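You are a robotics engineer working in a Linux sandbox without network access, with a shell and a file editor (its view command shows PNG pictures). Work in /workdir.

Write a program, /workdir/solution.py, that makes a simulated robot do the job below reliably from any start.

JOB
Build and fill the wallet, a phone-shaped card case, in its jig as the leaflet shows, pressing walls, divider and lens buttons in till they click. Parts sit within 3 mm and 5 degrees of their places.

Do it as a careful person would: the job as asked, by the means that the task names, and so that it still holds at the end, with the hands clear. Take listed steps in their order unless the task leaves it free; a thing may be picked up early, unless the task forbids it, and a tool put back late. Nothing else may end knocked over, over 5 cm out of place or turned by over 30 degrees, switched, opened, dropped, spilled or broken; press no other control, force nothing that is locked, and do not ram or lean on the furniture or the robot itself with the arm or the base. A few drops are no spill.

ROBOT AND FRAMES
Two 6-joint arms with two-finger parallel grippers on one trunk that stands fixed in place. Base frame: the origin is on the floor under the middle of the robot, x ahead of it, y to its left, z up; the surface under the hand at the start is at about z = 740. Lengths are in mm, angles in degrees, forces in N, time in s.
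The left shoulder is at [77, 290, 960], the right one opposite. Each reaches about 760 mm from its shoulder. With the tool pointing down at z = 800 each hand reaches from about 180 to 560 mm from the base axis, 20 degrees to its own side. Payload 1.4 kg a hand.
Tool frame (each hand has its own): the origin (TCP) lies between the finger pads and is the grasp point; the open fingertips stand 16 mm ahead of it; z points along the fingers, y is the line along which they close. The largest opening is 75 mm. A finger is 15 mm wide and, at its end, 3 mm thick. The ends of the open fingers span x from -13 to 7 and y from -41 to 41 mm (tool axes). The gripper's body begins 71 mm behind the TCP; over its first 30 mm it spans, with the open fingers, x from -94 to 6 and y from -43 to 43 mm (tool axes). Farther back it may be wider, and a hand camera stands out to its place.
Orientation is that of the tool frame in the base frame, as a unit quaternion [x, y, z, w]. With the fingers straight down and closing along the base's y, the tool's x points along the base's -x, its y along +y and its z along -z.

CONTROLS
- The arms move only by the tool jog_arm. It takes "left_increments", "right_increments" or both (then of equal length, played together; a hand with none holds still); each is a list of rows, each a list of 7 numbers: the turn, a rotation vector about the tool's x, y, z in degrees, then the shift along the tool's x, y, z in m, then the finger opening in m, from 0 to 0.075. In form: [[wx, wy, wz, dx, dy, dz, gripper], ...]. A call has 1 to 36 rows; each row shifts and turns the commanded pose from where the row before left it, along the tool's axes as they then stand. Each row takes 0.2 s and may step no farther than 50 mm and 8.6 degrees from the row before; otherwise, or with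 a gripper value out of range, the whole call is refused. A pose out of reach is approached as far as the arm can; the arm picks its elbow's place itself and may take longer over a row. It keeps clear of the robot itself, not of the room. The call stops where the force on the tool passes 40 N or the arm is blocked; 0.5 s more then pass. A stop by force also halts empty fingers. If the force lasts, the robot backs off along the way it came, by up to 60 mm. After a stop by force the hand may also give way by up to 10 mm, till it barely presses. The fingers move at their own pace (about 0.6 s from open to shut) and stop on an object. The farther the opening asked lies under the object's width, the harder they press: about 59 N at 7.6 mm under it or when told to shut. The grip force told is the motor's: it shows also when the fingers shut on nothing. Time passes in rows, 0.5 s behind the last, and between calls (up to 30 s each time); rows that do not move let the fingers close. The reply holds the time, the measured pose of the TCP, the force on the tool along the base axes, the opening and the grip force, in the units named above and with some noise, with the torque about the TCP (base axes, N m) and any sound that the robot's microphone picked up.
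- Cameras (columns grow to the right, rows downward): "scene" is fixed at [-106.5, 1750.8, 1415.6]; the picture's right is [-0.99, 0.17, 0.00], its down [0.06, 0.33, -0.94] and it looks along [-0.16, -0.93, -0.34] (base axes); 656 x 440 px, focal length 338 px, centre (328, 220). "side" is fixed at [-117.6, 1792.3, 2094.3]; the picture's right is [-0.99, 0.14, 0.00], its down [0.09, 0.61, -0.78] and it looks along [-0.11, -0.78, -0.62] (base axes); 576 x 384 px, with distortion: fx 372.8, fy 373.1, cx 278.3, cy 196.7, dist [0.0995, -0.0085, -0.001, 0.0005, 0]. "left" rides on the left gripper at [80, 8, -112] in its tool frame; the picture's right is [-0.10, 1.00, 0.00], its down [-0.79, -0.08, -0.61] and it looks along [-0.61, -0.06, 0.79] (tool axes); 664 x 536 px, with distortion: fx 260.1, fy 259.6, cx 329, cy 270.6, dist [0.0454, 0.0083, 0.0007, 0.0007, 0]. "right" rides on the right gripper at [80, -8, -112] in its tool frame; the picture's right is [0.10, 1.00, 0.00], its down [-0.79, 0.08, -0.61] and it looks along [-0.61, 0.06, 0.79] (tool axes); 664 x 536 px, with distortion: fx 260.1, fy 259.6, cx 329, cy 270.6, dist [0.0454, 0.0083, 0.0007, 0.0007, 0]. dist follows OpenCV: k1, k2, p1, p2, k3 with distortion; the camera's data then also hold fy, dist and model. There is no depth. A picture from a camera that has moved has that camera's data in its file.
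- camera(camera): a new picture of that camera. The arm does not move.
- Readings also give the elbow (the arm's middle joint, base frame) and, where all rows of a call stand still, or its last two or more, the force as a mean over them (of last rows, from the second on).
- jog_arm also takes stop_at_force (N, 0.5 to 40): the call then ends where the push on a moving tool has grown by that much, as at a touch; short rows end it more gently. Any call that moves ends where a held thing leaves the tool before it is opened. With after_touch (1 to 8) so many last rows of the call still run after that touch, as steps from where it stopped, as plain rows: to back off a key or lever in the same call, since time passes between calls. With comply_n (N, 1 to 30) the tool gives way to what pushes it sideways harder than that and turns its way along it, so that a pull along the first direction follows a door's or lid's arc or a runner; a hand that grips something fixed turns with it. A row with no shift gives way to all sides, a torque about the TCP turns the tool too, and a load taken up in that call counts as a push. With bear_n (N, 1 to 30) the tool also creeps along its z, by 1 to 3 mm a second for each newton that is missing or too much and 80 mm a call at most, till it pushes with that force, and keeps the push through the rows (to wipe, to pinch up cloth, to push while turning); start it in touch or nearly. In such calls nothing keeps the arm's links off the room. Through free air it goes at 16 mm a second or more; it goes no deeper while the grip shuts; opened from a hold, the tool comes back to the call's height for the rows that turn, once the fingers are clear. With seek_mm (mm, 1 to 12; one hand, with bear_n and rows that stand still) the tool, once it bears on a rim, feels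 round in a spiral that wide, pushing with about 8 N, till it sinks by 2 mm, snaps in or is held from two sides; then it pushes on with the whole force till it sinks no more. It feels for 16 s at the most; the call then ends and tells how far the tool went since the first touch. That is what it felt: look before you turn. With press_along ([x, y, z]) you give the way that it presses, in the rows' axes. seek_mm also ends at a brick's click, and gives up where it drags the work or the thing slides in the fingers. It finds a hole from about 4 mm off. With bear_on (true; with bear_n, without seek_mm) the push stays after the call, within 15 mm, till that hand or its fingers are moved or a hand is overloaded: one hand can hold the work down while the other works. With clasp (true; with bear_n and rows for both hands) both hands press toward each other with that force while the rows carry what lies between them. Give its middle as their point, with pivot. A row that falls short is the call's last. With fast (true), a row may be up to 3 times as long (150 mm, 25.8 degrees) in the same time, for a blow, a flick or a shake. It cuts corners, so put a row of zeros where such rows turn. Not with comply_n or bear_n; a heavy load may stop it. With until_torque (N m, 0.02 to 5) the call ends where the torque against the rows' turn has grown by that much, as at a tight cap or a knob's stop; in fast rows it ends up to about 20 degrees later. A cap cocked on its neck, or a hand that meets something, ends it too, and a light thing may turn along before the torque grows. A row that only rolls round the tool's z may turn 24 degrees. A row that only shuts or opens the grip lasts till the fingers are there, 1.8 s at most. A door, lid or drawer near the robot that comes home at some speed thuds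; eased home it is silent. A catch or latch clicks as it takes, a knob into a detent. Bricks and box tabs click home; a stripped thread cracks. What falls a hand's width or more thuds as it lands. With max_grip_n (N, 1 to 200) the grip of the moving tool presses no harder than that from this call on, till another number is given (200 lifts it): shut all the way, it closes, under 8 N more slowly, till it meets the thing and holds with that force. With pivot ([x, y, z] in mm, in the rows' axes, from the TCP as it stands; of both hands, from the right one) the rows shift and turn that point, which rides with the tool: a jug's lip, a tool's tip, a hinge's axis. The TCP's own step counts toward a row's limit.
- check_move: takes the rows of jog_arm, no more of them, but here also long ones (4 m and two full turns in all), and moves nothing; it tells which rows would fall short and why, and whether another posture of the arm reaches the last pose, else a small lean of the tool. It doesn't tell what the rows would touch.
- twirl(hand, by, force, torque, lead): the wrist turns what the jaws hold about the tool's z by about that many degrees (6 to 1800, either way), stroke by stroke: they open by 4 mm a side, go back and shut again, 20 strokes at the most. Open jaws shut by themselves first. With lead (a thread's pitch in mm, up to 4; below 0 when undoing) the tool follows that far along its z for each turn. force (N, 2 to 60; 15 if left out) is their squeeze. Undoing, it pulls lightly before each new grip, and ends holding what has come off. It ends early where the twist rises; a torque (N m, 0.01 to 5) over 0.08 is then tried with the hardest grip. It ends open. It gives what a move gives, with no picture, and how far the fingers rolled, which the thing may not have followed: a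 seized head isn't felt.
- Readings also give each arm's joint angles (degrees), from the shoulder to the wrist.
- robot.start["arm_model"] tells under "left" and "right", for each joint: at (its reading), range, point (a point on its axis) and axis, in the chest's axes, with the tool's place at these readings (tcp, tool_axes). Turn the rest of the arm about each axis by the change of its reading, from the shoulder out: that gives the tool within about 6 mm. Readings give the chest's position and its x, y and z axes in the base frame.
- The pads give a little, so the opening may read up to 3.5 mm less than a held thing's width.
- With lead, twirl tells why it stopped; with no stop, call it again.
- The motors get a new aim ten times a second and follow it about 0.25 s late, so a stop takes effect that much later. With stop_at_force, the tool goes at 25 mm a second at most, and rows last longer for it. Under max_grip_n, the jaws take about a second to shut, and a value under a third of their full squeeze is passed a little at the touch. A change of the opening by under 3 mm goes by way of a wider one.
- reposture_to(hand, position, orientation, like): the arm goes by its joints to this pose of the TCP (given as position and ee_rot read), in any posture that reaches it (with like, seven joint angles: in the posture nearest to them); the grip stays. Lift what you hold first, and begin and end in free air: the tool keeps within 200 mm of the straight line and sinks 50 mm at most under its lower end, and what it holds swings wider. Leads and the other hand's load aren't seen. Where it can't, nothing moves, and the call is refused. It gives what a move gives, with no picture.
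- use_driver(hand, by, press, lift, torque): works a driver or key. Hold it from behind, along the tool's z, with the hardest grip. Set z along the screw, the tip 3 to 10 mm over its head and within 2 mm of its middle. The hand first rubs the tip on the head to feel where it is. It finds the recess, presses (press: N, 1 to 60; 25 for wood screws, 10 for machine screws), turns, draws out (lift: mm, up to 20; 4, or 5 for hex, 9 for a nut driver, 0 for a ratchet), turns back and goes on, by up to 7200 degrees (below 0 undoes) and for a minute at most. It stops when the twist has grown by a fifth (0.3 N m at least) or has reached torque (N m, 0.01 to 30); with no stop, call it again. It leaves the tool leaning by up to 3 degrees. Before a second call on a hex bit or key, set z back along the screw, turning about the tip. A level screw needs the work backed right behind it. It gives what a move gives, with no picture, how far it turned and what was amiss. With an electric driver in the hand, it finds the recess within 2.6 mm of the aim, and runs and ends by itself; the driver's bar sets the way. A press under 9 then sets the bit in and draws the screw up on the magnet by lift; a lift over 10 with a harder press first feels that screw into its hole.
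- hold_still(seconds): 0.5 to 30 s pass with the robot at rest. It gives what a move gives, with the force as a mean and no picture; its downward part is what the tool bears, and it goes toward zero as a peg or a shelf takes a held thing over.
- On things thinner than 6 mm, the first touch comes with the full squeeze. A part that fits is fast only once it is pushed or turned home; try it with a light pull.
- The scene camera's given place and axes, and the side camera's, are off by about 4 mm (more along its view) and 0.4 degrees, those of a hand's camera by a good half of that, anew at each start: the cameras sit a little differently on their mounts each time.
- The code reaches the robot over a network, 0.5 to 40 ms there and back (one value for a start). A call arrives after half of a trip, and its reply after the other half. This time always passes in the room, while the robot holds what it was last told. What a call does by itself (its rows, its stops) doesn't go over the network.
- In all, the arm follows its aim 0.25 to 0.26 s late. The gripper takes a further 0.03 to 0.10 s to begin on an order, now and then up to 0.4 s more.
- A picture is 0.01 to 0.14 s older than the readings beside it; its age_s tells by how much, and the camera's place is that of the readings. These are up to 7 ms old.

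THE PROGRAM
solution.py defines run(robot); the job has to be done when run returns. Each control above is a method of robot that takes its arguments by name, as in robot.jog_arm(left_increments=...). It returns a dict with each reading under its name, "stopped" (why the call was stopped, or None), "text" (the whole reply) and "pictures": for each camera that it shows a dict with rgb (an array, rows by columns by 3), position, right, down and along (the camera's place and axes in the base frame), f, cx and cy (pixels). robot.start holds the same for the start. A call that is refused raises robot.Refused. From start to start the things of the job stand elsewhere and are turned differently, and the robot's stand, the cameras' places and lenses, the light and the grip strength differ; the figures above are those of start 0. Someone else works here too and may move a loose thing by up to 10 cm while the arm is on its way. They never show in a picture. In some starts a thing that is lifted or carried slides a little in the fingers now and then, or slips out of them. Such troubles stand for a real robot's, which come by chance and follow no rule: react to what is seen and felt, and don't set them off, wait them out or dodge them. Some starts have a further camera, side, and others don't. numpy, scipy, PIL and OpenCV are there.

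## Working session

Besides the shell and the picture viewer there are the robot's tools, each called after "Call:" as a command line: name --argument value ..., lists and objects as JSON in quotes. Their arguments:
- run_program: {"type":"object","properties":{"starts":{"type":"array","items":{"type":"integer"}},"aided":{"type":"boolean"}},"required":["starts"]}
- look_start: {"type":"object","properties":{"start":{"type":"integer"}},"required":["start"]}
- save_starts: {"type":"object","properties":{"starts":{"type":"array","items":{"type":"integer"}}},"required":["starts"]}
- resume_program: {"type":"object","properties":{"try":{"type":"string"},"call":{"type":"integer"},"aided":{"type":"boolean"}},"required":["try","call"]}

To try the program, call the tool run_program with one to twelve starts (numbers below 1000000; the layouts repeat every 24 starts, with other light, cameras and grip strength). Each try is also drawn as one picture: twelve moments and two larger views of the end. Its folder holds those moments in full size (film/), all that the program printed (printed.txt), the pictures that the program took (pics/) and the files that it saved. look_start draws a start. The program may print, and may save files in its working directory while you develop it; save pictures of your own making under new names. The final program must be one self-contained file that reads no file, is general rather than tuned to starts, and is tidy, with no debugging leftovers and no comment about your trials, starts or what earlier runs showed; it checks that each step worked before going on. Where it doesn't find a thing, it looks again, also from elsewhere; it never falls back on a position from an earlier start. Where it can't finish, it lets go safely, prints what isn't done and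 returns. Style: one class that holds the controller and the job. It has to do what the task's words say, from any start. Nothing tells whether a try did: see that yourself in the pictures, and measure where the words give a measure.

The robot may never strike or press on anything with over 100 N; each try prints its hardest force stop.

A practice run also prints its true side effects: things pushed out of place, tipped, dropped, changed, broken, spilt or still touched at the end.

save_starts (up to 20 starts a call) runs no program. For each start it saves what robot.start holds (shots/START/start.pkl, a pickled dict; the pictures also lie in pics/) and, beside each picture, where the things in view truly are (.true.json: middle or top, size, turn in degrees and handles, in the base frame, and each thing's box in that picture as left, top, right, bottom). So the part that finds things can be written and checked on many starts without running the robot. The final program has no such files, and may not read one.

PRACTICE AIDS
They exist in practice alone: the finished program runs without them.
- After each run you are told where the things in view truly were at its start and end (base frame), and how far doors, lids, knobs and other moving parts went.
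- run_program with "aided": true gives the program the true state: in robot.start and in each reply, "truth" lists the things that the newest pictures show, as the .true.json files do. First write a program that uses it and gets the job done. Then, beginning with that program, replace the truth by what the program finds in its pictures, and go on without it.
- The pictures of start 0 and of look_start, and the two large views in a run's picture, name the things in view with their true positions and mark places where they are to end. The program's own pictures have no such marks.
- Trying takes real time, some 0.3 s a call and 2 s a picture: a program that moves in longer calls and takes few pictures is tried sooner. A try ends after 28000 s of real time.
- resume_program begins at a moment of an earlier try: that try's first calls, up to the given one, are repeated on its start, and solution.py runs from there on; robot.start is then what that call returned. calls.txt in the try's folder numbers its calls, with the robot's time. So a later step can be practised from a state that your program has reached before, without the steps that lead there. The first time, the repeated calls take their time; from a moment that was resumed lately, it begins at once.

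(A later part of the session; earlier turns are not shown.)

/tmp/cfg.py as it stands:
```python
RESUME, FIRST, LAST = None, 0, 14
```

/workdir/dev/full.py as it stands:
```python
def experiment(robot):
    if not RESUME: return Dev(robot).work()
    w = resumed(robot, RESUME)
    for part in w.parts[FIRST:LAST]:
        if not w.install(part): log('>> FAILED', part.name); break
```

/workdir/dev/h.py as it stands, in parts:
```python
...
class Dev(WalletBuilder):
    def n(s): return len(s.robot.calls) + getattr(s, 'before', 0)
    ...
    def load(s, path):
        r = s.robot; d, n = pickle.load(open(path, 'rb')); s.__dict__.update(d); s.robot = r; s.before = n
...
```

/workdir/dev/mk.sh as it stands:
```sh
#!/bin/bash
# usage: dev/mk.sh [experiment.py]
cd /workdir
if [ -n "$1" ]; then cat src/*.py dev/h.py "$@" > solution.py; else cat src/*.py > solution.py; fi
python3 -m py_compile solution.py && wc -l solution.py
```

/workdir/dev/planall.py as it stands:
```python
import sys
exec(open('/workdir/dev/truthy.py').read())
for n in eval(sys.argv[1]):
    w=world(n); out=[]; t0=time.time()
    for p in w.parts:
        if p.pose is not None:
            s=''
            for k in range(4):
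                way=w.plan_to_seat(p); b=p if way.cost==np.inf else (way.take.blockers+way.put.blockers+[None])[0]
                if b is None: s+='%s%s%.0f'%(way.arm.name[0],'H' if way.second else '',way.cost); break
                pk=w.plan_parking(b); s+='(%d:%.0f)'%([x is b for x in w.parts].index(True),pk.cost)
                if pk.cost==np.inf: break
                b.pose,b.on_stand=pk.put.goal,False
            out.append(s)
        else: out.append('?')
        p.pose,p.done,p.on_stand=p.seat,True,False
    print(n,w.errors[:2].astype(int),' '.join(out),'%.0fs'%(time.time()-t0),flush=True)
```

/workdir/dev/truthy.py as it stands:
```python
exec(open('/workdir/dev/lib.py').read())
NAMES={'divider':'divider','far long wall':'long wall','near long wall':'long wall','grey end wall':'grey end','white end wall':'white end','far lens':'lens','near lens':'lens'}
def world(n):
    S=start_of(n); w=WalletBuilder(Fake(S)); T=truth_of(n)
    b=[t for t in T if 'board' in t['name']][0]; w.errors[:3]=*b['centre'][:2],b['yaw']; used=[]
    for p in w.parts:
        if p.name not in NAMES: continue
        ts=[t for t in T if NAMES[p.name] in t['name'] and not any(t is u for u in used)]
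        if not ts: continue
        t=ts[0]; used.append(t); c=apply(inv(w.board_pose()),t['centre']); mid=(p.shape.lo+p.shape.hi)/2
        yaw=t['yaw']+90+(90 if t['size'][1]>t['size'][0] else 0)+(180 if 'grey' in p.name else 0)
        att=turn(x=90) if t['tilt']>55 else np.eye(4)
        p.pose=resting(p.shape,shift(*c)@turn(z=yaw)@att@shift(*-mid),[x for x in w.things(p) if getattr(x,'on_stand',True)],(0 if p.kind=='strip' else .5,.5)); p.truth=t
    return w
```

```bash
cd /workdir && cat src/b_parts.py src/d_grasp.py dev/h.py dev/res.sh
```

```text
# ---------------------------------------------------------------- the kit

TABLE, GREY, DARK, WHITE = (48, 47, 53), (80, 80, 88), (57, 58, 62), (200, 202, 205)
TABLE_Z, BOARD_Z, BACK_Z, STAND_Z = 740., 749., 753.4, 756.
TABLE_EDGE = -222.
WALL, WALL_HEIGHT, DIVIDER_HEIGHT, TAB, TAB_HEIGHT, POCKET, LIP = 4.4, 7.8, 6, 2.4, 2.4, 1.3, 1.6
OUTLINE = box(0, 0, 162.2, 76.2, 11)


def board_shape():
    corner = np.array([(89.6, 46.6), (59, 46.6), (59, 38.3), (81.3, 38.3), (81.3, 16), (89.6, 16)])
    racks = [[box(-205.2, y, 115.2, 10.5), box(-237.2, y, 20.5, 3.1), box(-173.2, y, 20.5, 3.1)] for y in (92, 52)]
    racks += [[box(-205.2, 12, 69.1, 10.5), box(-205.2, 12, 22.5, 3.1)],
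              [box(-245.3, -68, 30.6, 79)], [box(-175.2, -68, 30.6, 79)]]
    return make_shape(([box(0, 0, 619.4, 248.4)], TABLE_Z, BOARD_Z, GREY),
                      *[([corner * sides], BOARD_Z, 752.5, DARK) for sides in itertools.product((-1, 1), repeat=2)],
                      *[(rings, BOARD_Z, 754, DARK) for rings in racks],
                      *[([box(150.1, y, 18.1, 18.1), box(150.1, y, 12, 12)], BOARD_Z, 754, (125, 125, 130))
                        for y in (-30, -85)])


def back_shape():
    slots = [box(x, y, 20.5, 3.1) for x in (-32, 32) for y in (-34.3, 34.3)]
    slots += [box(-77.3, 0, 3.1, 32.4), box(77.3, 15, 3.1, 12.4), box(77.3, -15, 3.1, 12.4), box(31, 0, 3.1, 22.5)]
    return make_shape(([OUTLINE, *slots, notched(54, 0, 36.7, 58.7, 7.2)], 750.8, BACK_Z, WHITE),
                      ([box(54, 0, 40, 62)], 750.7, 750.8, (166, 167, 175)),
                      ([OUTLINE], BOARD_Z, 750.7, (128, 129, 137)))


def insert_shape():
    outline = notched(0, 0, 36.1, 58.1, 7.2)
    pin = np.array([(-14.7, -25.3), (.7, -25.3), (.7, -21.25), (14.5, -21.25), (14.5, -17.95), (.7, -17.95),
                    (.7, -13.9), (-14.7, -13.9)])
    return make_shape(([outline, box(-1.5, 17, 26.4, 16.4), box(-1.5, -2.05, 26.4, 16.4), pin], 4.7, 6, (206, 202, 184)),
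                      ([box(0, -1, 32, 53)], 4.6, 4.7, (90, 86, 78)), ([outline], 0, 4.6, (206, 202, 184)))


def sim_shape(colour):
    return make_shape(([notched(0, 0, 25, 15, 3, -1)], 0, .8, colour), ([box(-4.1, 0, 10, 9.2, 1, 1)], .8, .85, (170, 135, 55)))


def pin_shape():
    return make_shape(([box(0, 0, 14, 10, 2.5, 3)], 0, 2.4, (195, 122, 75)), ([box(13, 0, 12, 1.2)], .6, 1.7, (180, 180, 185)))


def card_shape(colour):
    stripes = [box(x, 0, 5.3, 53.6) @ np.array([(1, 0), (.353, 1)]) for x in (-24, 24)]
    return make_shape(([box(0, 0, 85.6, 54, 3, 3)], 0, .8, colour), (stripes, .8, .85, WHITE))


def cover_shape():
    holes = [disc(56, y, 5.8) for y in (-12, 12)]
    return make_shape(([OUTLINE], LIP, 4, (72, 92, 142)), ([box(56, 0, 26, 54, 7, 1), *holes], 4, 10, (188, 191, 199)),
                      (holes, 4, 4.05, (56, 64, 94)), ([box(0, 0, 148, 62)], 0, LIP, (56, 64, 94)))


def strip_shape(length, height, tabs):
    return make_shape(([box(0, 0, length, WALL)], 0, height, WHITE),
                      ([box(x, 0, size, TAB) for x, size in tabs], -TAB_HEIGHT, 0, WHITE))


def end_wall_shape(colour, tabs, shelf=0):
    """Along x like a strip, with its arms toward +y."""
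    w, r, t = 36.55, 9.2, WALL
    ring = np.vstack([(w, 22.3), (w - t, 22.3), arc(w - r, r - t / 2, r - t, 0, -90, 3),
                      arc(r - w, r - t / 2, r - t, -90, -180, 3), (t - w, 22.3), (-w, 22.3),
                      arc(r - w, r - t / 2, r, 180, 270, 3), arc(w - r, r - t / 2, r, 270, 360, 3)])
    layers = [([ring], 0, WALL_HEIGHT, colour), ([box(x, 0, size, TAB) for x, size in tabs], -TAB_HEIGHT, 0, colour)]
    if shelf:
        layers.append(([box(0, (shelf + t / 2) / 2, 2 * (w - t), shelf - t / 2)], 0, 5.7, colour))
    return make_shape(*layers)


def lens_shape():
    return make_shape(([disc(0, 0, 5.7)], 7, 7.05, (42, 58, 105)), ([disc(0, 0, 8.45)], 0, 7, (60, 59, 63)),
                      ([disc(0, 0, 5.3)], -4, 0, WHITE))


def leaflet_shape():
    return make_shape(([box(0, 150, 480, 320)], -20, 8, WHITE), pitch=20)


def make_parts(back):
    """The parts in the leaflet's order, each with its seat, its stand on the board, and the part that the seat is on."""
    def part(name, kind, shape, seat, stand=None, host=back):
        pose = None if stand is None else shift(*stand[:2], STAND_Z) @ turn(z=stand[2])
        return Record(name=name, kind=kind, shape=shape, seat=seat, host=host, pose=pose, on_stand=bool(stand),
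                      landmark=bool(stand), examined=False, last_place=None, not_at=[], done=False)

    long_wall, lens = strip_shape(109, WALL_HEIGHT, ((-32, 19.8), (32, 19.8))), lens_shape()
    insert = part('insert', 'insert', insert_shape(), shift(53.8, 0, 750.8), (0, 84, 90))
    cover = part('cover', 'cover', cover_shape(), shift(0, 0, BACK_Z + WALL_HEIGHT - LIP), (203, 80, 0))
    return [insert,
            part('red sim', 'sim', sim_shape((170, 82, 70)), insert.seat @ shift(-1.5, 17, 4.7), (-55, -88, 0), insert),
            part('green sim', 'sim', sim_shape((78, 135, 92)), insert.seat @ shift(-1.5, -2.05, 4.7), (0, -88, 0), insert),
            part('eject pin', 'pin', pin_shape(), insert.seat @ shift(-7, -19.6, 4.7), (51.4, -88, 0), insert),
            part('divider', 'strip', strip_shape(63, DIVIDER_HEIGHT, ((0, 21.8),)), shift(31, 0, BACK_Z) @ turn(z=90)),
            part('far long wall', 'strip', long_wall, shift(0, 34.3, BACK_Z)),
            part('near long wall', 'strip', long_wall, shift(0, -34.3, BACK_Z)),
            part('grey end wall', 'end', end_wall_shape((128, 129, 137), ((0, 31.7),), 14.3),
                 shift(-77.3, 0, BACK_Z) @ turn(z=-90)),
            part('white end wall', 'end', end_wall_shape(WHITE, ((-15, 11.7), (15, 11.7))),
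                 shift(77.3, 0, BACK_Z) @ turn(z=90)),
            part('yellow card', 'card', card_shape((208, 180, 80)), shift(-17, 0, BACK_Z), (250, -92, 0)),
            part('purple card', 'card', card_shape((112, 78, 148)), shift(-17, 0, BACK_Z + .8), (250, -12, 0)),
            cover,
            part('far lens', 'lens', lens, cover.seat @ shift(56, 12, 10), host=cover),
            part('near lens', 'lens', lens, cover.seat @ shift(56, -12, 10), host=cover)]


# ---------------------------------------------------------------- grasps

SAFE_Z = 795.
SEARCH = ((0, 0), (0, 0), (0, -1), (0, 0), (1.2, 0), (-1.2, 0), (0, 1), (2, 0), (-2, 0), (0, 0), (1, -1.5), (-1, 1.5))

# For each kind of part: the grip in N; how high over its seat it first meets the rim; the push that takes it in;
# how well it is lined up (mm along and across, degrees); and how well it must sit in the end (mm, degrees).
HANDLING = {kind: Record(grip=grip, lead=lead, push=push, aim=np.array(aim), fit=fit,
                         clicks=kind in ('strip', 'end', 'lens'), flat=kind in ('pin', 'sim', 'card'))
            for kind, grip, lead, push, aim, fit in (
                ('insert', 30, 2.6, 2.5, (.7, .7, .7), (1.6, 2.5)), ('pin', 18, POCKET + 1.6, 0, (.45, .35, 1.5), (1.4, 4)),
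                ('sim', 18, POCKET + 1.6, 0, (.5, .35, 1), (1.4, 3)), ('strip', 50, 2.4, 3, (.8, .7, .5), (2.2, 3.5)),
                ('end', 50, 2.4, 3, (.8, .7, .8), (2.2, 3.5)), ('card', 20, 10.5, 0, (1, 1, 1), (2.2, 3.5)),
                ('cover', 50, LIP / 2, 1, (.9, .9, .6), (1.8, 2)), ('lens', 35, 4, 3, (.7, .7, 10), (2.2, 4.5)))}


def spins(part):
    """The turns that leave a part as it was."""
    return [turn(z=angle) for angle in range(0, 360, {'strip': 180, 'lens': 15}.get(part.kind, 360))]


def pinches(part):
    """Where the fingertips may hold a part, as (grip, width, cost). The grip is a frame at the fingers' ends, with
    y along their closing and z back toward the hand."""
    depths = ((-1.3, 0), (.1, 6))
    if part.kind == 'insert':
        found = [(shift(0, y, 2.3) @ turn(z=90), 36.1, abs(y) / 8) for y in (-16, -8, 0, 8)] + [(shift(-2, 0, 2.3), 58.1, .5)]
    elif part.kind == 'pin':
        found = [(shift(z=z / 2), 10, cost) for z, cost in depths]
    elif part.kind == 'sim':
        found = [(shift(z=z) @ turn(z=angle), width, cost + angle / 20) for z, cost in depths for angle, width in ((0, 15), (90, 25))]
    elif part.kind == 'card':
        found = [(shift(x, 0, z), 54, cost + abs(x) / 8) for z, cost in depths for x in (-15, 0, 15)]
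    elif part.kind == 'cover':
        found = [(shift(56, 0, 5) @ turn(z=90), 26, 0), (shift(56, 0, 5), 54, 1)]
    elif part.kind == 'lens':
        found = [(shift(z=2), 16.9, 0)]
    else:
        half, inner = part.shape.hi[0], 14.3 if 'grey' in part.name else WALL / 2
        found = [(shift(x, (inner - WALL / 2) / 2, z), inner + WALL / 2, (x / 14) ** 2 + z / 2)
                 for x in np.arange(-40, 41, 8) if abs(x) < half - 12 for z in (2.2, part.shape.hi[2] / 2 + .1)]
        if part.kind == 'strip':
            top = part.shape.hi[2]
            found += [(shift(x, 0, top / 2) @ turn(x=90) @ shift(z=.7 - WALL / 2), top, abs(x) / 30)
                      for x in ((-48, -14, 14, 48) if half > 50 else (-24, -18, 18, 24))]
    both_ways = part.kind not in ('strip', 'lens')
    return [(grip @ turn(z=flip), width, cost) for grip, width, cost in found
            for flip in (0, 180) if not flip or both_ways or abs(grip[2, 2]) < .5]


def leaning(tilt):
    """The tool's pose in a grip; tilt leans the hand toward its camera. The fingers' lowest corner is level with the grip."""
    x, sin, cos = (PAD - 3) * np.tanh(tilt / 12), np.sin(np.radians(tilt)), np.cos(np.radians(tilt))
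    return shift(z=3 * cos + PAD * abs(sin) - x * sin) @ turn(y=-tilt) @ DOWN @ shift(-x, 0, 3 - FINGER_END)


def grasps(part):
    """All ways to hold a part; hold is its pose in the tool's frame."""
    tilts = np.arange(-90, 91, 7.5) if part.kind == 'lens' else np.arange(-37.5, 46, 7.5)
    return [Record(grip=grip, hand=leaning(tilt), hold=inv(grip @ leaning(tilt)), width=width, cost=cost)
            for grip, width, cost in pinches(part) for tilt in tilts]


def twists(part):
    """How far the fingers may be askew on a loose part, which then turns to fit them, and the cost of that."""
    turns = [(0, 0)]
    if part.kind in ('strip', 'end') and not part.done:
        turns += [(-12, 0), (12, 0), (-24, 0), (24, 0), (0, -15), (0, 15), (-15, -15), (-15, 15), (15, -15), (15, 15)]
    return [(turn(x=roll) @ turn(z=yaw), (roll / 10) ** 2 + (yaw / 6) ** 2) for roll, yaw in turns]


def awkward(pose):
    """How unwelcome a tool pose's lean is."""
    tilt, roll = np.degrees(np.arcsin(np.clip((-pose[2, 0], pose[2, 1]), -1, 1)))
    return np.inf if pose[2, 2] > -.55 else (tilt / 20) ** 2 + (roll / 15) ** 2


def middle(part):
    return apply(part.pose, (part.shape.lo + part.shape.hi) / 2)


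def seat_of(part):
    """Where a part belongs, given where the part that bears it truly sits."""
    return part.host.pose @ inv(part.host.seat) @ part.seat if part.host.done else part.seat


def misplaced(part, goal):
    """The nudge, in the goal's axes, from there to the part; a turn that leaves it as it was doesn't count."""
    d = min((offset(inv(goal) @ part.pose @ spin, np.eye(4)) for spin in spins(part)), key=lambda d: abs(d[5]))
    return d * (1, 1, 1, 1, 1, part.kind != 'lens')


def squeeze_past(part):
    """A wall passes those before it with hardly any room. Gives the way outward from them, and how high it then
    still is over its slot."""
    top = WALL_HEIGHT if part.kind == 'end' else DIVIDER_HEIGHT
    return (unit(part.seat[:2, 3]), top - TAB_HEIGHT) if 'wall' in part.name else None


def heights(points, things):
    """The height of the topmost surface at these places."""
    above = np.array((0, 0, 1e6))
    rays = unit(np.c_[points[:, :2], np.full(len(points), BOARD_Z)] - above)
    depth = np.full(len(rays), 1e7)
    for thing in things:
        cast(thing.shape, apply(inv(thing.pose), above), rays @ thing.pose[:3, :3], depth)
    return np.maximum(above[2] + depth * rays[:, 2], TABLE_Z)


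def resting(shape, pose, things, freedom=(.5, .5)):
    """The pose let down on the things below it; it may tip about its level x and y by freedom radians."""
    centre, skin = (shape.lo + shape.hi) / 2, shape.points
    skin = np.vstack([skin, skin * (1, 1, 0)]) if shape.hi[2] < 1.2 else skin
    for _ in range(2):
        points, mid = apply(pose, skin), apply(pose, centre)
        axes = rot((0, 0, np.degrees(np.arctan2(pose[1, 0], pose[0, 0]))))
        x, y, _ = ((points - mid) @ axes).T
        best = linprog((1, 0, 0), -np.c_[np.ones(len(x)), y, -x], points[:, 2] - heights(points, things),
                       bounds=[(None, None)] + [(-f / 2, f / 2) for f in freedom]).x
        pose = nudge(pose @ shift(*centre), np.r_[0, 0, best[0], axes @ np.degrees((*best[1:], 0))]) @ shift(*-centre)
    return pose


def apart(a, b):
    """The least distance between two sets of points."""
    return cdist(a, b).min()


# ================================================================ dev harness
import pickle, time, os, sys, traceback
np.set_printoptions(suppress=True, linewidth=200, precision=2)
LOG = []; FITS = 'fits'; CAP = 260
def log(*a):
    LOG.append(' '.join(str(x) for x in a))
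    with open('live.txt', 'a') as f: f.write(LOG[-1] + '\n')
class Proxy:
    def __init__(s, robot):
        s.r = robot; s.start = robot.start; s.Refused = robot.Refused; s.calls = []; s.limit = 9999; s.truth = robot.start.get('truth')
    def __getattr__(s, name):
        def call(**kw):
            if len(s.calls) > s.limit: raise RuntimeError('CAP')
            t = time.time(); r = getattr(s.r, name)(**kw)
            if r.get('truth'): s.truth = r['truth']
            s.calls.append((name, kw, {k: ({c: {a: b for a, b in p.items() if a != 'rgb'} for c, p in v.items()} if k == 'pictures' else v) for k, v in r.items()}, time.time() - t))
            return r
        return call
def odd(text):
    return [l for l in text.split('\n') if l and not l.startswith(('left_', 'right_', 'clock', 'chest', 'right joints', 'left joints', 'truth'))]
class Dev(WalletBuilder):
    def n(s): return len(s.robot.calls) + getattr(s, 'before', 0)
    def jog(s, arm, aims, **o):
        ok = super().jog(arm, aims, **o)
        log(s.n(), 'jog', arm.name[0], len(aims), o or '', 'tip', (s.tool(arm) @ TIP)[:3, 3], 'F', np.array(s.reply[arm.name + '_force']), 'gap', arm.gap, s.reply[arm.name + '_finger_force'], s.reply['stopped'] or '', *odd(s.reply['text']))
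        return ok
    def locate(s, arm, view, *a):
        g = s.tool(arm); super().locate(arm, view, *a)
        log(s.n(), 'look', arm.name[0], 'trust %.2f' % view.trust, 'innov', offset(s.tool(arm) @ TIP, g @ TIP))
    def converge(s, arm, miss, *a):
        n = s.n(); ok = super().converge(arm, miss, *a)
        log('   converge', ok, s.n() - n, '%.2f' % miss())
        return ok
    def refit(s, part, views, *a, **k):
        f = super().refit(part, views, *a, **k)
        log('   refit', part.name, len(views), 'share %.2f n %d' % (f.share, f.count), 'moved', offset(f.pose, part.pose))
        for v in views: s.draw(v, [f], part.name, part)
        return f
    def find(s, part, views, *a, **k):
        f = super().find(part, views, *a, **k)
        if not f.merit: log('>> find', s.n(), part.name, 'NONE'); return f
        c = apply(f.pose, (part.shape.lo + part.shape.hi) / 2)
        log('>> find', s.n(), part.name, len(views), '%.2f/%.2f' % (f.score, f.share), 'lean %.0f' % lean(f.pose), c.round(), s.near_truth(part, f.pose) or '')
        for v in sorted([v for v in views if v], key=lambda v: norm(v.pose[:3, 3] - c))[:2]: s.draw(v, [f], part.name, part)
        return f
    def lose(s, part): log('>> LOSE', s.n(), part.name); super().lose(part)
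    def sight(s, part):
        m = super().sight(part); t = s.near_truth(part, part.seat); log('>> sight', s.n(), m, t or '')
        if part.kind in ('sim', 'pin'):
            vs = [{k: x for k, x in vars(v).items() if k != 'image'} for v in s.last_views]
            pickle.dump((vs, [p is part for p in s.parts].index(True), [p.pose for p in s.parts], s.back.pose, [p.done for p in s.parts], t, m), open('case_%d.pkl' % s.n(), 'wb'))
        s.last_views = None
        return m
    def follow(s, host, views):
        p = host.pose; super().follow(host, views); log('>> follow', s.n(), host.name, misplaced_(host.pose, host.seat))
    def tuck(s, part, *a): log('>> TUCK', s.n(), a[1]); super().tuck(part, *a)
    def rub(s, part, *a): log('>> RUB', s.n(), part.name, *a); super().rub(part, *a)
    def park(s, part): log('>> PARK', s.n(), part.name); super().park(part)
    def lay_aside(s, arm): log('>> ASIDE', s.n()); super().lay_aside(arm)
    def hand_over(s, way): log('>> HANDOVER', s.n()); r = super().hand_over(way); log('>> handed', s.n(), r and r.name); return r
    def calibrate(s, arm): r = super().calibrate(arm); log('>> calib', s.n(), r, offset(arm.mount, arm.given_mount)); return r
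    def near_truth(s, part, pose):
        c = apply(s.board_pose() @ pose, (part.shape.lo + part.shape.hi) / 2)
        ts = [t for t in s.robot.truth or [] if TRUE_NAME(part) in t['name']]
        t = min(ts, key=lambda t: norm(t['centre'] - c), default=None)
        return t and (t['centre'], t['yaw'], t['tilt'])
    def take(s, part, way):
        log('>> TAKE', s.n(), part.name, way.arm.name, 'cost %.1f' % way.cost, 'open %.0f %.0f' % (way.take.opening, way.put.opening), 'grip', way.grasp.grip[:3, 3], 'tilt %.0f' % lean(way.grasp.hand @ DOWN), 'H' if way.second else '')
        ok = super().take(part, way); log('>> took', s.n(), ok, 'gap', way.arm.gap, offset(way.arm.hold @ way.grasp.grip, way.grasp.hold @ way.grasp.grip) if ok else '')
        return ok
    def measure(s, arm, *a):
        h, part = arm.hold, arm.held; ok = super().measure(arm, *a); log('>> measure', s.n(), ok, *a, 'changed', offset(arm.hold @ arm.grasp.grip, h @ arm.grasp.grip))
        return ok
    def close_ups(s, *a):
        s.last_views = None; v = super().close_ups(*a); s.last_views = v; return v
    def land(s, arm, hold, goal, *a):
        n = s.n(); r = super().land(arm, hold, goal, *a); s.landed = goal if arm.held else None; log('>> land', n, s.n(), 'Fz', s.reply[arm.name + '_force'][2], 'clicks', s.clicks, s.pops, offset(inv(goal) @ s.tool(arm) @ hold, np.eye(4))[:3])
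        return r
    def press_home(s, part, *a): log('>> PRESS', s.n(), part.name); super().press_home(part, *a)
    def hover_over(s, arm, goal):
        n = s.n(); ok = super().hover_over(arm, goal); log('>> hover', n, s.n(), ok, misplaced(arm.held, goal)); return ok
    def look(s, arm):
        v = super().look(arm)
        if getattr(s, 'landed', None) is not None and arm.held: log('>>    at', misplaced(arm.held, s.landed))
        s.landed = None
        return v
    def install(s, part):
        s.last_views = None; s.robot.limit = len(s.robot.calls) + CAP; s.keep('k%d' % [p is part for p in s.parts].index(True)); ok = super().install(part)
        log('>> DONE' if ok else '>> FAILED', s.n(), part.name, s.near_truth(part, part.seat) or '', 'clock', s.reply['clock']); return ok
    def draw(s, view, fits, name, part=None):
        k = 3; c = project(view, apply(fits[0].pose, (fits[0].shape.lo + fits[0].shape.hi) / 2))
        pts = project(view, apply(fits[0].pose, fits[0].shape.points)); w = int(np.clip(np.abs(pts - c).max() + 15, 45, 200)); k = 170 / w
        M = np.array([[k, 0, -(c[0] - w) * k], [0, k, -(c[1] - .8 * w) * k]])
        im = cv2.warpAffine(((view.rgb / 255.) ** .8 * 255).astype(np.uint8), M, (340, 272), flags=cv2.INTER_CUBIC)
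        for f in fits:
            e = visible_edges(view, f, [t for t in s.things() if t is not part])
            for p in project(view, apply(f.pose, e.points)) @ M[:, :2].T + M[:, 2]:
                cv2.circle(im, (int(p[0] * 8), int(p[1] * 8)), 5, (255, 0, 0), -1, cv2.LINE_AA, 3)
        cv2.putText(im, '%d %s %.2f' % (s.n(), name, fits[0].share), (3, 14), 0, .45, (255, 255, 0))
        os.makedirs(FITS, exist_ok=True); cv2.imwrite('%s/%04d_%d.jpg' % (FITS, s.n(), len(LOG)), im[..., ::-1], [1, 93])
    def keep(s, name):
        r = s.robot; s.robot = None
        pickle.dump((s.__dict__, len(r.calls) + getattr(s, 'before', 0)), open(name + '.pkl', 'wb')); s.robot = r
        log('KEEP', name, len(r.calls) + getattr(s, 'before', 0))
    def load(s, path):
        r = s.robot; d, n = pickle.load(open(path, 'rb')); s.__dict__.update(d); s.robot = r; s.before = n
    def true(s, name):
        out = []
        for t in s.robot.truth:
            if name in t['name']: out.append(t)
        return out
def run(robot):
    p = Proxy(robot); t0 = time.time()
    try:
        experiment(p)
    except Exception:
        log(traceback.format_exc()); print(traceback.format_exc()[-300:])
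    open('log.txt', 'w').write('\n'.join(LOG) + '\n')
    pickle.dump(({k: ({c: {a: b for a, b in q.items() if a != 'rgb'} for c, q in v.items()} if k == 'pictures' else v) for k, v in p.start.items()}, p.calls), open('calls.pkl', 'wb'))
    print('calls', len(p.calls), 'real %.0f s' % (time.time() - t0), 'in calls %.0f s' % sum(c[3] for c in p.calls))
def resumed(robot, path):
    w = Dev.__new__(Dev); w.robot = robot; w.load('/workdir/runs/' + path + '.pkl'); w.note(robot.start); return w
def misplaced_(a, b): return offset(inv(b) @ a, np.eye(4))[[0, 1, 5]]
def TRUE_NAME(part): return {'strip': 'divider' if 'div' in part.name else 'long wall', 'lens': 'lens', 'cover': 'cover', 'insert': 'insert', 'pin': 'eject'}.get(part.kind, ' '.join(part.name.split()[:2]).replace(' card', ' travel'))
#!/bin/bash
# usage: dev/res.sh RUN [from] : compact story of a run
for d in /workdir/runs/$1*; do echo "== $(basename $d)"; grep -E "took.*False|>> +at |sight|DONE|FAIL|RUB|TUCK|LOSE|PARK|ASIDE|HANDOVER|handed|Error|pop|snap|PRESS" $d/live.txt | python3 -c "
import sys,re
out=[]
for l in sys.stdin:
    l=re.sub(r'\s+',' ',l).strip().replace('>> ','').replace('[ ','[').replace(' ]',']').replace('.0,',',').replace('.0]',']')
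    if 'heard' in l: l=l.split()[0]+' '+l[l.index('heard')+7:].upper()
    elif l.startswith('at'): l='at['+' '.join('%.1f'%float(x) for x in re.findall(r'-?\d+\.?\d*',l)[:3])+']'
    elif l.startswith('sight') and 'None' not in l:
        v=re.findall(r'-?\d+\.?\d*',l); l='sight%s[%s %s %s %.1f]t%s'%(v[0],v[1],v[2],v[3],float(v[6]),v[-1] if len(v)>7 else '')
    elif l.startswith(('DONE','FAILED')): l=re.sub(r' \(.*| clock.*','',l)+'\n'
    out.append(l)
print(' '.join(out).replace('\n ','\n').strip()[:${2:-3000}])
"; done
```

```bash
cd /workdir && cat runs/029_start*/printed.txt runs/025_start*/printed.txt | tail -12; python3 - <<'E'
import pickle,collections
for r in ('029_start7','025_start3'):
    s,c=pickle.load(open(f'runs/{r}/calls.pkl','rb'))
    t=collections.Counter();n=collections.Counter()
    for name,kw,rep,dt in c: t[name]+=dt;n[name]+=1
    print(r,{k:(n[k],round(t[k])) for k in n}, [x[2].get('clock') for x in c if 'clock' in x[2]][-1])
E
du -sh runs; df -h /workdir | tail -1; timeout 500 python3 dev/planall.py "[1,0]" 2>&1 | tail -32
```

```text
options))
              ~~~~~~~~~~~~~~~~~~^^^^^^^^^^^^^^^^^^^^^^^^^^^^^^^^^^^^^^^^^^^^^^^^^^^^^^^^^^^^^^^^^^^^^^^^^^^^^^^^^^^^
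  File "solution.py", line 1932, in call
    if len(s.calls) > s.limit: raise RuntimeError('CAP')
                               ^^^^^^^^^^^^^^^^^^^^^^^^^
RuntimeError: CAP

calls 1139 real 2941 s in calls 2560 s
The wallet is built and filled.
calls 850 real 1644 s in calls 1472 s
Not done: red sim, green sim, eject pin, divider, far long wall, near long wall, grey end wall, white end wall, yellow card, purple card, cover, far lens, near lens
calls 191 real 487 s in calls 353 s
029_start7 {'reposture_to': (2, 2), 'jog_arm': (807, 2255), 'camera': (330, 304)} 2351.2
025_start3 {'reposture_to': (2, 1), 'jog_arm': (616, 1302), 'camera': (232, 169)} 1651.8
2.1G	runs
/dev/vda        252G  3.6G   78G   5% /
1 [425 -95] (5:8)r10 r3 r3 r3 r10 r4 lH16 (7:23)r13 (8:18)r8 r3 r3 r4 r3 r3 37s
0 [525  55] (6:14)l18 l11 l9 l8 l13 l8 l6 l10 (8:16)r11 r15 r15 r9 r7 r6 25s
```

```bash
cd /workdir && cat src/a_geom.py src/c_vision.py
```

```text
"""Builds and fills the card case wallet with two soft arms.

Lengths are in mm and angles in degrees. Poses are 4 x 4 matrices. Unless a name says
otherwise they are in the board's frame: x along the parts board toward its cards, y across
it toward the leaflet, z the height over the floor.

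The joint readings are some degrees off, so the hand cameras do the measuring: each picture
is located by the edges of the board, and each part by its own edges in those pictures.
"""
import itertools
from types import SimpleNamespace as Record

import cv2
import numpy as np
from scipy.optimize import linprog
from scipy.spatial.distance import cdist
from scipy.spatial.transform import Rotation


# ---------------------------------------------------------------- poses

def rot(v):
    return cv2.Rodrigues(np.radians(np.asarray(v, float)))[0]


def rotvec(T):
    return np.degrees(cv2.Rodrigues(np.ascontiguousarray(T[:3, :3]))[0].ravel())


def frame(p=(0, 0, 0), R=np.eye(3)):
    T = np.eye(4)
    T[:3, :3], T[:3, 3] = R, p
    return T


def shift(x=0, y=0, z=0):
    return frame((x, y, z))


def turn(x=0, y=0, z=0):
    return frame(R=rot((x, y, z)))


def inv(T):
    return frame(-T[:3, :3].T @ T[:3, 3], T[:3, :3].T)


def apply(T, points):
    return np.asarray(points, float) @ T[:3, :3].T + T[:3, 3]


def norm(v):
    return np.linalg.norm(v, axis=-1)


def unit(v):
    return v / (norm(v)[..., None] + 1e-12)


def nudge(T, d):
    """T shifted by d[:3] and turned about its own origin by d[3:], both in the outer axes."""
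    return frame(T[:3, 3] + d[:3], rot(d[3:]) @ T[:3, :3])


def offset(T, T0):
    """The nudge that takes T0 to T."""
    return np.r_[T[:3, 3] - T0[:3, 3], rotvec(T[:3, :3] @ T0[:3, :3].T)]


def near(T, T0, mm, degrees):
    d = offset(T, T0)
    return norm(d[:3]) <= mm and norm(d[3:]) <= degrees


def lean(T):
    """The angle between a pose's z and the vertical."""
    return np.degrees(np.arccos(np.clip(T[2, 2], -1, 1)))


def heading(T):
    return np.degrees(np.arctan2(T[1, 0] - T[0, 1], T[0, 0] + T[1, 1]))


# ---------------------------------------------------------------- shapes

def arc(x, y, r, start, end, n=5):
    a = np.radians(np.linspace(start, end, n + 1))
    return np.c_[x + r * np.cos(a), y + r * np.sin(a)]


def box(x, y, w, h, r=0, n=5):
    """A rectangle about (x, y); r rounds its corners in n steps."""
    corners = enumerate(((1, -1), (1, 1), (-1, 1), (-1, -1)))
    return np.vstack([arc(x + i * (w / 2 - r), y + j * (h / 2 - r), r, 90 * k - 90, 90 * k, n if r else 0)
                      for k, (i, j) in corners])


def notched(x, y, w, h, cut, side=1):
    """A rectangle with one corner cut off."""
    w, h = w / 2, h / 2
    return np.array([(w, -h), (w, h - cut), (w - cut, h), (-w, h), (-w, -h)]) * (1, side) + (x, y)


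def disc(x, y, r):
    return arc(x, y, r, 0, 360, 20)[:-1]


def make_shape(*layers, pitch=2.0):
    """A rigid thing of layers (outlines, bottom, top, colour), with points along all its edges."""
    shape = Record(layers=[])
    points, along = [], []
    for rings, z0, z1, colour in layers:
        start = np.vstack(rings)
        run = np.vstack([np.roll(r, -1, 0) - r for r in rings])
        before = np.vstack([r - np.roll(r, 1, 0) for r in rings])
        shape.layers.append(Record(start=start, run=run, colour=np.array(colour, float),
                                   lo=np.r_[start.min(0), z0], hi=np.r_[start.max(0), z1]))
        for p, d, b in zip(start, run, before):
            n = norm(d) / pitch
            n = max(1, round(min(n, 20 + n / 3)))
            for z in (z0, z1) if z1 - z0 > 1.2 else (z1,):
                points += [(*(p + d * (i + .5) / n), z) for i in range(n)]
                along += [(*unit(d), 0)] * n
            if z1 - z0 > 2 and unit(d) @ unit(b) < .8:
                n = max(1, round((z1 - z0) / pitch))
                points += [(*p, z0 + (z1 - z0) * (i + .5) / n) for i in range(n)]
                along += [(0, 0, 1)] * n
    shape.points, shape.along = np.array(points), np.array(along, float)
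    shape.lo = np.min([layer.lo for layer in shape.layers], 0)
    shape.hi = np.max([layer.hi for layer in shape.layers], 0)
    return shape


def cast(shape, origin, rays, depth):
    """Shortens depth to where each ray meets the shape; gives those rays' mask, colours and normals."""
    hit, colours, normals = np.zeros(len(rays), bool), np.zeros_like(rays), np.zeros_like(rays)
    per = 1 / np.where(np.abs(rays) < 1e-9, 1e-9, rays)

    def crossing(bounds, k):
        a, b = (bounds.lo - origin - .01) * per[k], (bounds.hi - origin + .01) * per[k]
        enter, leave = np.minimum(a, b).max(1), np.maximum(a, b).min(1)
        return k[(enter <= leave) & (enter < depth[k]) & (leave > 0)]

    some = crossing(shape, np.arange(len(rays)))
    for layer in shape.layers if len(some) else ():
        k = crossing(layer, some)
        if not len(k):
            continue
        d, e, w = rays[k], layer.run, layer.start - origin[:2]
        across = d[:, :1] * e[:, 1] - d[:, 1:2] * e[:, 0]
        across[np.abs(across) < 1e-12] = 1e-12
        side = (w[:, 0] * e[:, 1] - w[:, 1] * e[:, 0]) / across
        share = (w[:, 0] * d[:, 1:2] - w[:, 1] * d[:, :1]) / across
        on = (share >= 0) & (share < 1)
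        cap = (np.where(d[:, 2] < 0, layer.hi[2], layer.lo[2]) - origin[2]) * per[k, 2]
        cap[((on & (side > cap[:, None])).sum(1) % 2 == 0) | (cap <= 0)] = np.inf
        z = origin[2] + side * d[:, 2:]
        side = np.where(on & (z >= layer.lo[2]) & (z <= layer.hi[2]) & (side > 0), side, np.inf)
        facing = np.c_[unit(e[side.argmin(1)])[:, ::-1] * (1, -1), np.zeros(len(k))]
        facing[cap <= side.min(1)] = (0, 0, 1)
        facing *= -np.sign((facing * d).sum(1))[:, None]
        first = np.minimum(cap, side.min(1))
        nearer = first < depth[k]
        k = k[nearer]
        depth[k], colours[k], normals[k], hit[k] = first[nearer], layer.colour, facing[nearer], True
    return hit, colours, normals


def clearance(shape, points, limit=15.):
    """How far each point lies outside the shape (below 0: inside), up to limit."""
    out = np.full(len(points), limit)
    some = np.flatnonzero(((points > shape.lo - limit) & (points < shape.hi + limit)).all(1))
    for layer in shape.layers if len(some) else ():
        k = some[((points[some] > layer.lo - limit) & (points[some] < layer.hi + limit)).all(1)]
        if not len(k):
            continue
        w, e = points[k, None, :2] - layer.start, layer.run
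        share = np.clip((w * e).sum(2) / (e * e).sum(1), 0, 1)
        flat = norm(w - share[..., None] * e).min(1)
        spans = (w[..., 1] < 0) != (w[..., 1] < e[:, 1])
        left = (e[:, 0] * w[..., 1] > e[:, 1] * w[..., 0]) == (e[:, 1] > 0)
        flat[(spans & left).sum(1) % 2 == 1] *= -1
        high = np.maximum(layer.lo[2] - points[k, 2], points[k, 2] - layer.hi[2])
        apart = np.where((flat > 0) & (high > 0), np.hypot(flat, high), np.maximum(flat, high))
        out[k] = np.minimum(out[k], apart)
    return out


# ---------------------------------------------------------------- pictures

REACHES = (5, 3.5, 2.5, 1.8, 1.3, 1.2)    # how many pixels an edge is sought from its place, round by round


def make_view(picture):
    """A picture with its lens; read is where the joints put the camera, pose where it truly is."""
    rgb = picture['rgb']
    axes = np.array([picture['right'], picture['down'], picture['along']]).T
    read = frame(picture['position'], Rotation.from_matrix(axes).as_matrix())
    lens = np.array([[picture['f'], 0, picture['cx']], [0, picture.get('fy', picture['f']), picture['cy']], [0, 0, 1]])
    return Record(rgb=rgb, image=cv2.GaussianBlur(rgb.astype(np.float32), (0, 0), .6), lens=lens,
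                  dist=np.array(picture.get('dist', np.zeros(5)), float), size=np.array(rgb.shape[1::-1]),
                  hidden=np.zeros(rgb.shape[:2], np.uint8), read=read, pose=read, trust=0.)


def project(view, points, pose=None):
    q = apply(inv(view.pose if pose is None else pose), points)
    z = np.maximum(q[..., 2], 1e-3)
    x, y = np.clip(q[..., 0] / z, -2, 2), np.clip(q[..., 1] / z, -2, 2)
    k1, k2, p1, p2, k3 = view.dist
    r = x * x + y * y
    gain = np.maximum(1 + r * (k1 + r * (k2 + r * k3)), .7)
    x, y = x * gain + 2 * p1 * x * y + p2 * (r + 2 * x * x), y * gain + p1 * (r + 2 * y * y) + 2 * p2 * x * y
    return np.stack([x * view.lens[0, 0] + view.lens[0, 2], y * view.lens[1, 1] + view.lens[1, 2]], -1)


def rays_at(view, pixels):
    q = cv2.undistortPoints(np.asarray(pixels, float).reshape(-1, 1, 2), view.lens, view.dist).reshape(-1, 2)
    return unit(np.c_[q, np.ones(len(q))] @ view.pose[:3, :3].T)


def on_plane(view, pixels, z):
    rays, origin = rays_at(view, pixels), view.pose[:3, 3]
    return origin + rays * ((z - origin[2]) / np.minimum(rays[:, 2], -1e-3))[:, None]


def sample(image, pixels):
    """The image at a two-dimensional array of pixels."""
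    return cv2.remap(image, pixels.astype(np.float32), None, cv2.INTER_CUBIC, borderMode=cv2.BORDER_REPLICATE)


def hide_hand(view, camera, gap, own):
    """Marks what a hand covers; camera is the view's pose in that hand's frame."""
    hulls = [(np.array(hull) + (0, gap / 2, 0)) * (1, side, 1) for side, hull in itertools.product((-1, 1), FINGER)]
    if own:
        view.hidden[int(project(view, np.array((6., 0, -56)), camera)[1]):] = 1
    else:
        hulls += [BODY_POINTS[:48], BODY_POINTS[48:]]
    for hull in hulls:
        hull = hull[apply(inv(camera), hull)[:, 2] > 15]
        if len(hull) > 2:
            outline = cv2.convexHull(project(view, hull, camera).round().astype(np.int32))
            cv2.fillConvexPoly(view.hidden, outline, 1)
            cv2.polylines(view.hidden, [outline], True, 1, 4 if own else 7)


def shows(view, pixels):
    q = np.clip(pixels.round().astype(int), 0, view.size - 1)
    return ((pixels > 4) & (pixels < view.size - 5)).all(-1) & (view.hidden[q[..., 1], q[..., 0]] == 0)


def trace(origin, rays, things):
    """For each ray: how far it gets, the colour that it should show, and the index of the thing that it meets."""
    depth, colour, who = np.full(len(rays), 1e6), np.tile(np.array(TABLE, float), (len(rays), 1)), np.full(len(rays), -1)
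    for i, thing in enumerate(things):
        hit, colours, normals = cast(thing.shape, apply(inv(thing.pose), origin), rays @ thing.pose[:3, :3], depth)
        light = .55 + .45 * np.clip(normals[hit] @ thing.pose[2, :3], -.3, 1)
        colour[hit], who[hit] = colours[hit] * light[:, None], i
    return depth, colour, who


def edge_normals(view, points, along, pixels):
    return unit(project(view, points + .2 * along) - pixels)[:, ::-1] * (1, -1)


def visible_edges(view, thing, others, contrast=12):
    """The thing's edge points that the view should show (own frame), and the colour step across each."""
    points = apply(thing.pose, thing.shape.points)
    pixels = project(view, points)
    k = np.flatnonzero(shows(view, pixels))
    step = np.zeros((0, 3))
    if len(k):
        across = .35 * edge_normals(view, points[k], thing.shape.along[k] @ thing.pose[:3, :3].T, pixels[k])
        rays = rays_at(view, np.vstack([pixels[k] + across, pixels[k] - across]))
        depth, colour, who = trace(view.pose[:3, 3], rays, [thing] + [t for t in others if t is not thing])
        far, step = norm(points[k] - view.pose[:3, 3]), colour[:len(k)] - colour[len(k):]
        good = (depth.reshape(2, -1).min(0) > far * .995 - 1.2) & (who.reshape(2, -1) == 0).any(0)
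        good &= norm(step) > contrast
        k, step = k[good], step[good]
    return Record(points=thing.shape.points[k], along=thing.shape.along[k], step=step)


def match_edges(view, points, along, step, reach):
    """Looks across each edge point for its colour step. Gives the miss in pixels, the step's strength,
    and the pixels that the point moves across its edge for each mm along x, y and z."""
    pixels = project(view, points)
    across = edge_normals(view, points, along, pixels)
    at = np.arange(-np.ceil(reach) - 1.5, np.ceil(reach) + 1.6, .5)
    line, aside = pixels[:, None] + at[:, None] * across[:, None], .8 * (across[:, ::-1] * (1, -1))[:, None]
    profile = sum(sample(view.image, line + i * aside) for i in (-1, 0, 1)) / 3
    profile = np.einsum('nkc,nc->nk', profile, unit(step))
    slope = profile[:, 2:] - profile[:, :-2]
    before, here, after, at = slope[:, :-2], slope[:, 1:-1], slope[:, 2:], at[2:-2]
    merit = np.minimum(here, .25 * norm(step)[:, None] + .2 * here) * np.exp(-.5 * (at / reach) ** 2)
    merit *= (here >= before) & (here >= after) & (here > 0)
    best = np.arange(len(points)), merit.argmax(1)
    found = merit[best] > 0
    miss = at[best[1]] + .25 * (before - after)[best] / np.minimum((before - 2 * here + after)[best], -1e-6)
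    moves = np.stack([((project(view, points + .05 * e) - pixels) * across).sum(1) / .05 for e in np.eye(3)], 1)
    return miss * found, here[best] * found, moves


def stiffness(pose, mm, degrees):
    """The weight of a belief that a pose holds to so many mm and degrees, along and about its own axes."""
    axes = np.kron(np.eye(2), pose[:3, :3])
    return axes @ np.diag(np.r_[np.broadcast_to(mm, 3), np.broadcast_to(degrees, 3)] ** -2.) @ axes.T


def solve_edges(levers, miss, strength, moves, reach, belief, wish):
    """The nudge that best closes the misses, drawn toward wish by belief; and how well each point then fits."""
    J = np.c_[moves, np.radians(np.cross(levers, moves))]
    d, clear = np.zeros(6), np.clip(strength / 12, 0, 1) ** 2
    for r in (1.8 * reach, 1.2 * reach, .85 * reach):
        w = clear * np.clip(1 - ((miss - J @ d) / r) ** 2, 0, 1) ** 2
        weight = J.T @ (J * w[:, None]) + belief
        d = np.linalg.solve(weight, J.T @ (w * miss) + belief @ wish)
    return d, np.clip(strength / 8, 0, 1) * np.exp(-.5 * ((miss - J @ d) / .6) ** 2), weight


def locate_camera(view, pose, guess, marks, things, reaches, belief):
    """Moves the camera from pose till the marks' edges fit. The result's trust tells how many of them do."""
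    view = Record(**{**vars(view), 'pose': pose, 'trust': 0., 'weight': belief})
    for i, reach in enumerate(reaches):
        if i in (0, len(reaches) - 2):
            seen = [(t.pose, visible_edges(view, t, things)) for t in marks]
            points = np.vstack([apply(T, e.points) for T, e in seen])
            along = np.vstack([e.along @ T[:3, :3].T for T, e in seen])
            step = np.vstack([e.step for _, e in seen])
        if len(points) < 30:
            return view
        miss, strength, moves = match_edges(view, points, along, step, reach)
        d, fits, view.weight = solve_edges(points - view.pose[:3, 3], miss, strength, -moves, reach,
                                           belief, offset(guess, view.pose))
        view.pose = nudge(view.pose, d)
    view.trust = np.average(fits, weights=np.minimum(norm(step), 100))
    return view


def fit_shape(shape, pose, views, others, reaches, belief, contrast=12):
    """Moves a shape from pose till its edges fit the views. The result's share tells how many of them do."""
    thing = Record(shape=shape, pose=pose, share=0., count=0, weight=belief)
    for i, reach in enumerate(reaches):
        if i % 3 == 0 or i == len(reaches) - 1:
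            seen = [(v, visible_edges(v, thing, others, contrast)) for v in views]
            seen = [(v, e) for v, e in seen if len(e.points)]
        if not seen:
            thing.share = 0.
            return thing
        R = thing.pose[:3, :3]
        found = [match_edges(v, apply(thing.pose, e.points), e.along @ R.T, e.step, reach) for v, e in seen]
        levers = np.vstack([e.points for _, e in seen]) @ R.T
        d, fits, thing.weight = solve_edges(levers, *map(np.concatenate, zip(*found)), reach,
                                            belief, offset(pose, thing.pose))
        thing.pose = nudge(thing.pose, d)
    thing.share = np.average(fits, weights=np.minimum(norm(np.vstack([e.step for _, e in seen])), 100))
    thing.count = fits.sum()
    return thing


def search_camera(view, start, guess, spread, marks, things):
    """Locates the camera about a guess with this spread, beginning at start and, where the spread is wide, round it."""
    values, axes = np.linalg.eigh(spread)
    steps, view = (axes * np.sqrt(values)).T, Record(**{**vars(view), 'pose': guess})
    probes = on_plane(view, view.size * [(.25, .15), (.75, .15), (.25, .45), (.75, .45)], BOARD_Z)
    probes = guess[:3, 3] + unit(probes - guess[:3, 3]) * np.minimum(norm(probes - guess[:3, 3]), 500)[:, None]
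    swing = np.array([(project(view, probes, nudge(guess, d)) - project(view, probes)).ravel() for d in steps]) / 2
    mix, pixels, _ = np.linalg.svd(swing, full_matrices=False)
    first = np.clip(2.5 * norm(pixels), 2.5, 18)
    reaches = (*np.geomspace(first, 1.2, int(2 + 2.4 * np.log(first))), 1.2)
    beginnings = [np.zeros(6)]
    for size, step in zip(pixels[:3], mix.T @ steps):
        beginnings += [i * step for i in (-1.2, 1.2) if size > 4]
    best = None
    for d in beginnings:
        found = locate_camera(view, nudge(start, d), guess, marks, things, reaches, np.linalg.inv(spread))
        best = found if best is None or found.trust > best.trust else best
        if best.trust > .65:
            break
    return best
```

```bash
cd /workdir && dev/mk.sh dev/full.py /tmp/cfg.py
```

```text
2057 solution.py
```

Call:
run_program --starts '[1,5]' --aided true

```text
start 1: the program ran to its end; ended at 2171 s after 1047 calls; force stops 0; side effects: wl cover is still touched; picture: runs/030_start1/film.png
truly, at the start (base frame, mm): sim pocket insert middle [509.0, -95.0, 759.0], turned 0.0 degrees; red sim card middle [337.0, -40.0, 756.0], turned -90.0 degrees; green sim card middle [337.0, -95.0, 756.0], turned -90.0 degrees; orange eject pin middle [337.0, -153.0, 757.0], turned -90.0 degrees; yellow travel card middle [333.0, -345.0, 756.0], turned -90.0 degrees; purple travel card middle [413.0, -345.0, 756.0], turned -90.0 degrees; blue wallet cover middle [505.0, -298.0, 761.0], turned -90.0 degrees; long wall strip middle [451.0, -127.0, 759.0], turned -76.0 degrees; long wall strip middle [465.0, 21.0, 754.0], turned -91.0 degrees; white end wall middle [540.0, 150.0, 755.0], turned 132.0 degrees; grey end wall middle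 [547.0, -21.0, 753.0], turned 97.0 degrees; divider strip middle [404.0, 38.0, 753.0], turned 54.0 degrees; black lens button middle [404.0, -191.0, 754.0], turned -107.0 degrees; black lens button middle [352.0, -270.0, 754.0], turned -46.0 degrees; slotted wallet back middle [425.0, -95.0, 751.0], turned -90.0 degrees; wallet parts board middle [425.0, -95.0, 748.0], turned -90.0 degrees
truly, at the end (base frame, mm): sim pocket insert middle [425.0, -150.0, 754.0], turned -90.0 degrees; red sim card middle [442.0, -149.0, 756.0], turned -90.0 degrees; green sim card middle [423.0, -149.0, 756.0], turned -90.0 degrees; orange eject pin middle [406.0, -150.0, 757.0], turned -89.0 degrees; yellow travel card middle [425.0, -78.0, 754.0], turned -90.0 degrees; purple travel card middle [426.0, -78.0, 755.0], turned -91.0 degrees; blue wallet cover middle [555.0, -301.0, 754.0], turned -100.0 degrees; long wall strip middle [391.0, -96.0, 756.0], turned 90.0 degrees; long wall strip middle [459.0, -96.0, 756.0], turned 90.0 degrees; white end wall middle [425.0, -164.0, 756.0], turned -90.0 degrees; grey end wall middle [425.0, -29.0, 756.0], turned -90.0 degrees; divider strip middle [425.0, -127.0, 755.0], turned -89.0 degrees; black lens button middle [404.0, -192.0, 754.0], turned -107.0 degrees; black lens button middle [352.0, -271.0, 754.0], turned -46.0 degrees; wallet parts board middle [425.0, -96.0, 748.0], turned -90.0 degrees; slotted wallet back middle [425.0, -96.0, 751.0], turned -90.0 degrees
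options))
              ~~~~~~~~~~~~~~~~~~^^^^^^^^^^^^^^^^^^^^^^^^^^^^^^^^^^^^^^^^^^^^^^^^^^^^^^^^^^^^^^^^^^^^^^^^^^^^^^^^^^^^
  File "solution.py", line 1940, in call
    if len(s.calls) > s.limit: raise RuntimeError('CAP')
                               ^^^^^^^^^^^^^^^^^^^^^^^^^
RuntimeError: CAP

calls 1047 real 2113 s in calls 1847 s

start 5: the program ran to its end; ended at 1627 s after 785 calls; force stops 0; side effects: none; picture: runs/030_start5/film.png
truly, at the start (base frame, mm): sim pocket insert middle [459.0, -45.0, 759.0], turned 0.0 degrees; red sim card middle [287.0, 10.0, 756.0], turned -90.0 degrees; green sim card middle [287.0, -45.0, 756.0], turned -90.0 degrees; orange eject pin middle [287.0, -103.0, 757.0], turned -90.0 degrees; yellow travel card middle [283.0, -295.0, 756.0], turned -90.0 degrees; purple travel card middle [363.0, -295.0, 756.0], turned -90.0 degrees; blue wallet cover middle [455.0, -248.0, 761.0], turned -90.0 degrees; long wall strip middle [219.0, 239.0, 750.0], turned -5.0 degrees; long wall strip middle [394.0, 115.0, 757.0], turned -135.0 degrees; white end wall middle [356.0, -53.0, 758.0], turned -85.0 degrees; grey end wall middle [345.0, 245.0, 754.0], turned 138.0 degrees; divider strip middle [204.0, -23.0, 744.0], turned 80.0 degrees; black lens button middle [313.0, 88.0, 754.0], turned 151.0 degrees; black lens button middle [308.0, 49.0, 754.0], turned 68.0 degrees; slotted wallet back middle [375.0, -45.0, 751.0], turned -90.0 degrees; wallet parts board middle [375.0, -45.0, 748.0], turned -90.0 degrees
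truly, at the end (base frame, mm): yellow travel card middle [375.0, -29.0, 754.0], turned -90.0 degrees; purple travel card middle [374.0, -27.0, 755.0], turned -91.0 degrees; blue wallet cover middle [374.0, -46.0, 765.0], turned -90.0 degrees; long wall strip middle [340.0, -45.0, 756.0], turned -90.0 degrees; long wall strip middle [409.0, -45.0, 756.0], turned 90.0 degrees; white end wall middle [375.0, -113.0, 756.0], turned -90.0 degrees; grey end wall middle [375.0, 22.0, 756.0], turned -90.0 degrees; black lens button middle [386.0, -102.0, 771.0], turned -74.0 degrees; black lens button middle [362.0, -102.0, 771.0], turned 52.0 degrees; wallet parts board middle [375.0, -45.0, 748.0], turned -90.0 degrees; slotted wallet back middle [375.0, -45.0, 751.0], turned -90.0 degrees
The wallet is built and filled.
calls 785 real 1540 s in calls 1263 s
```

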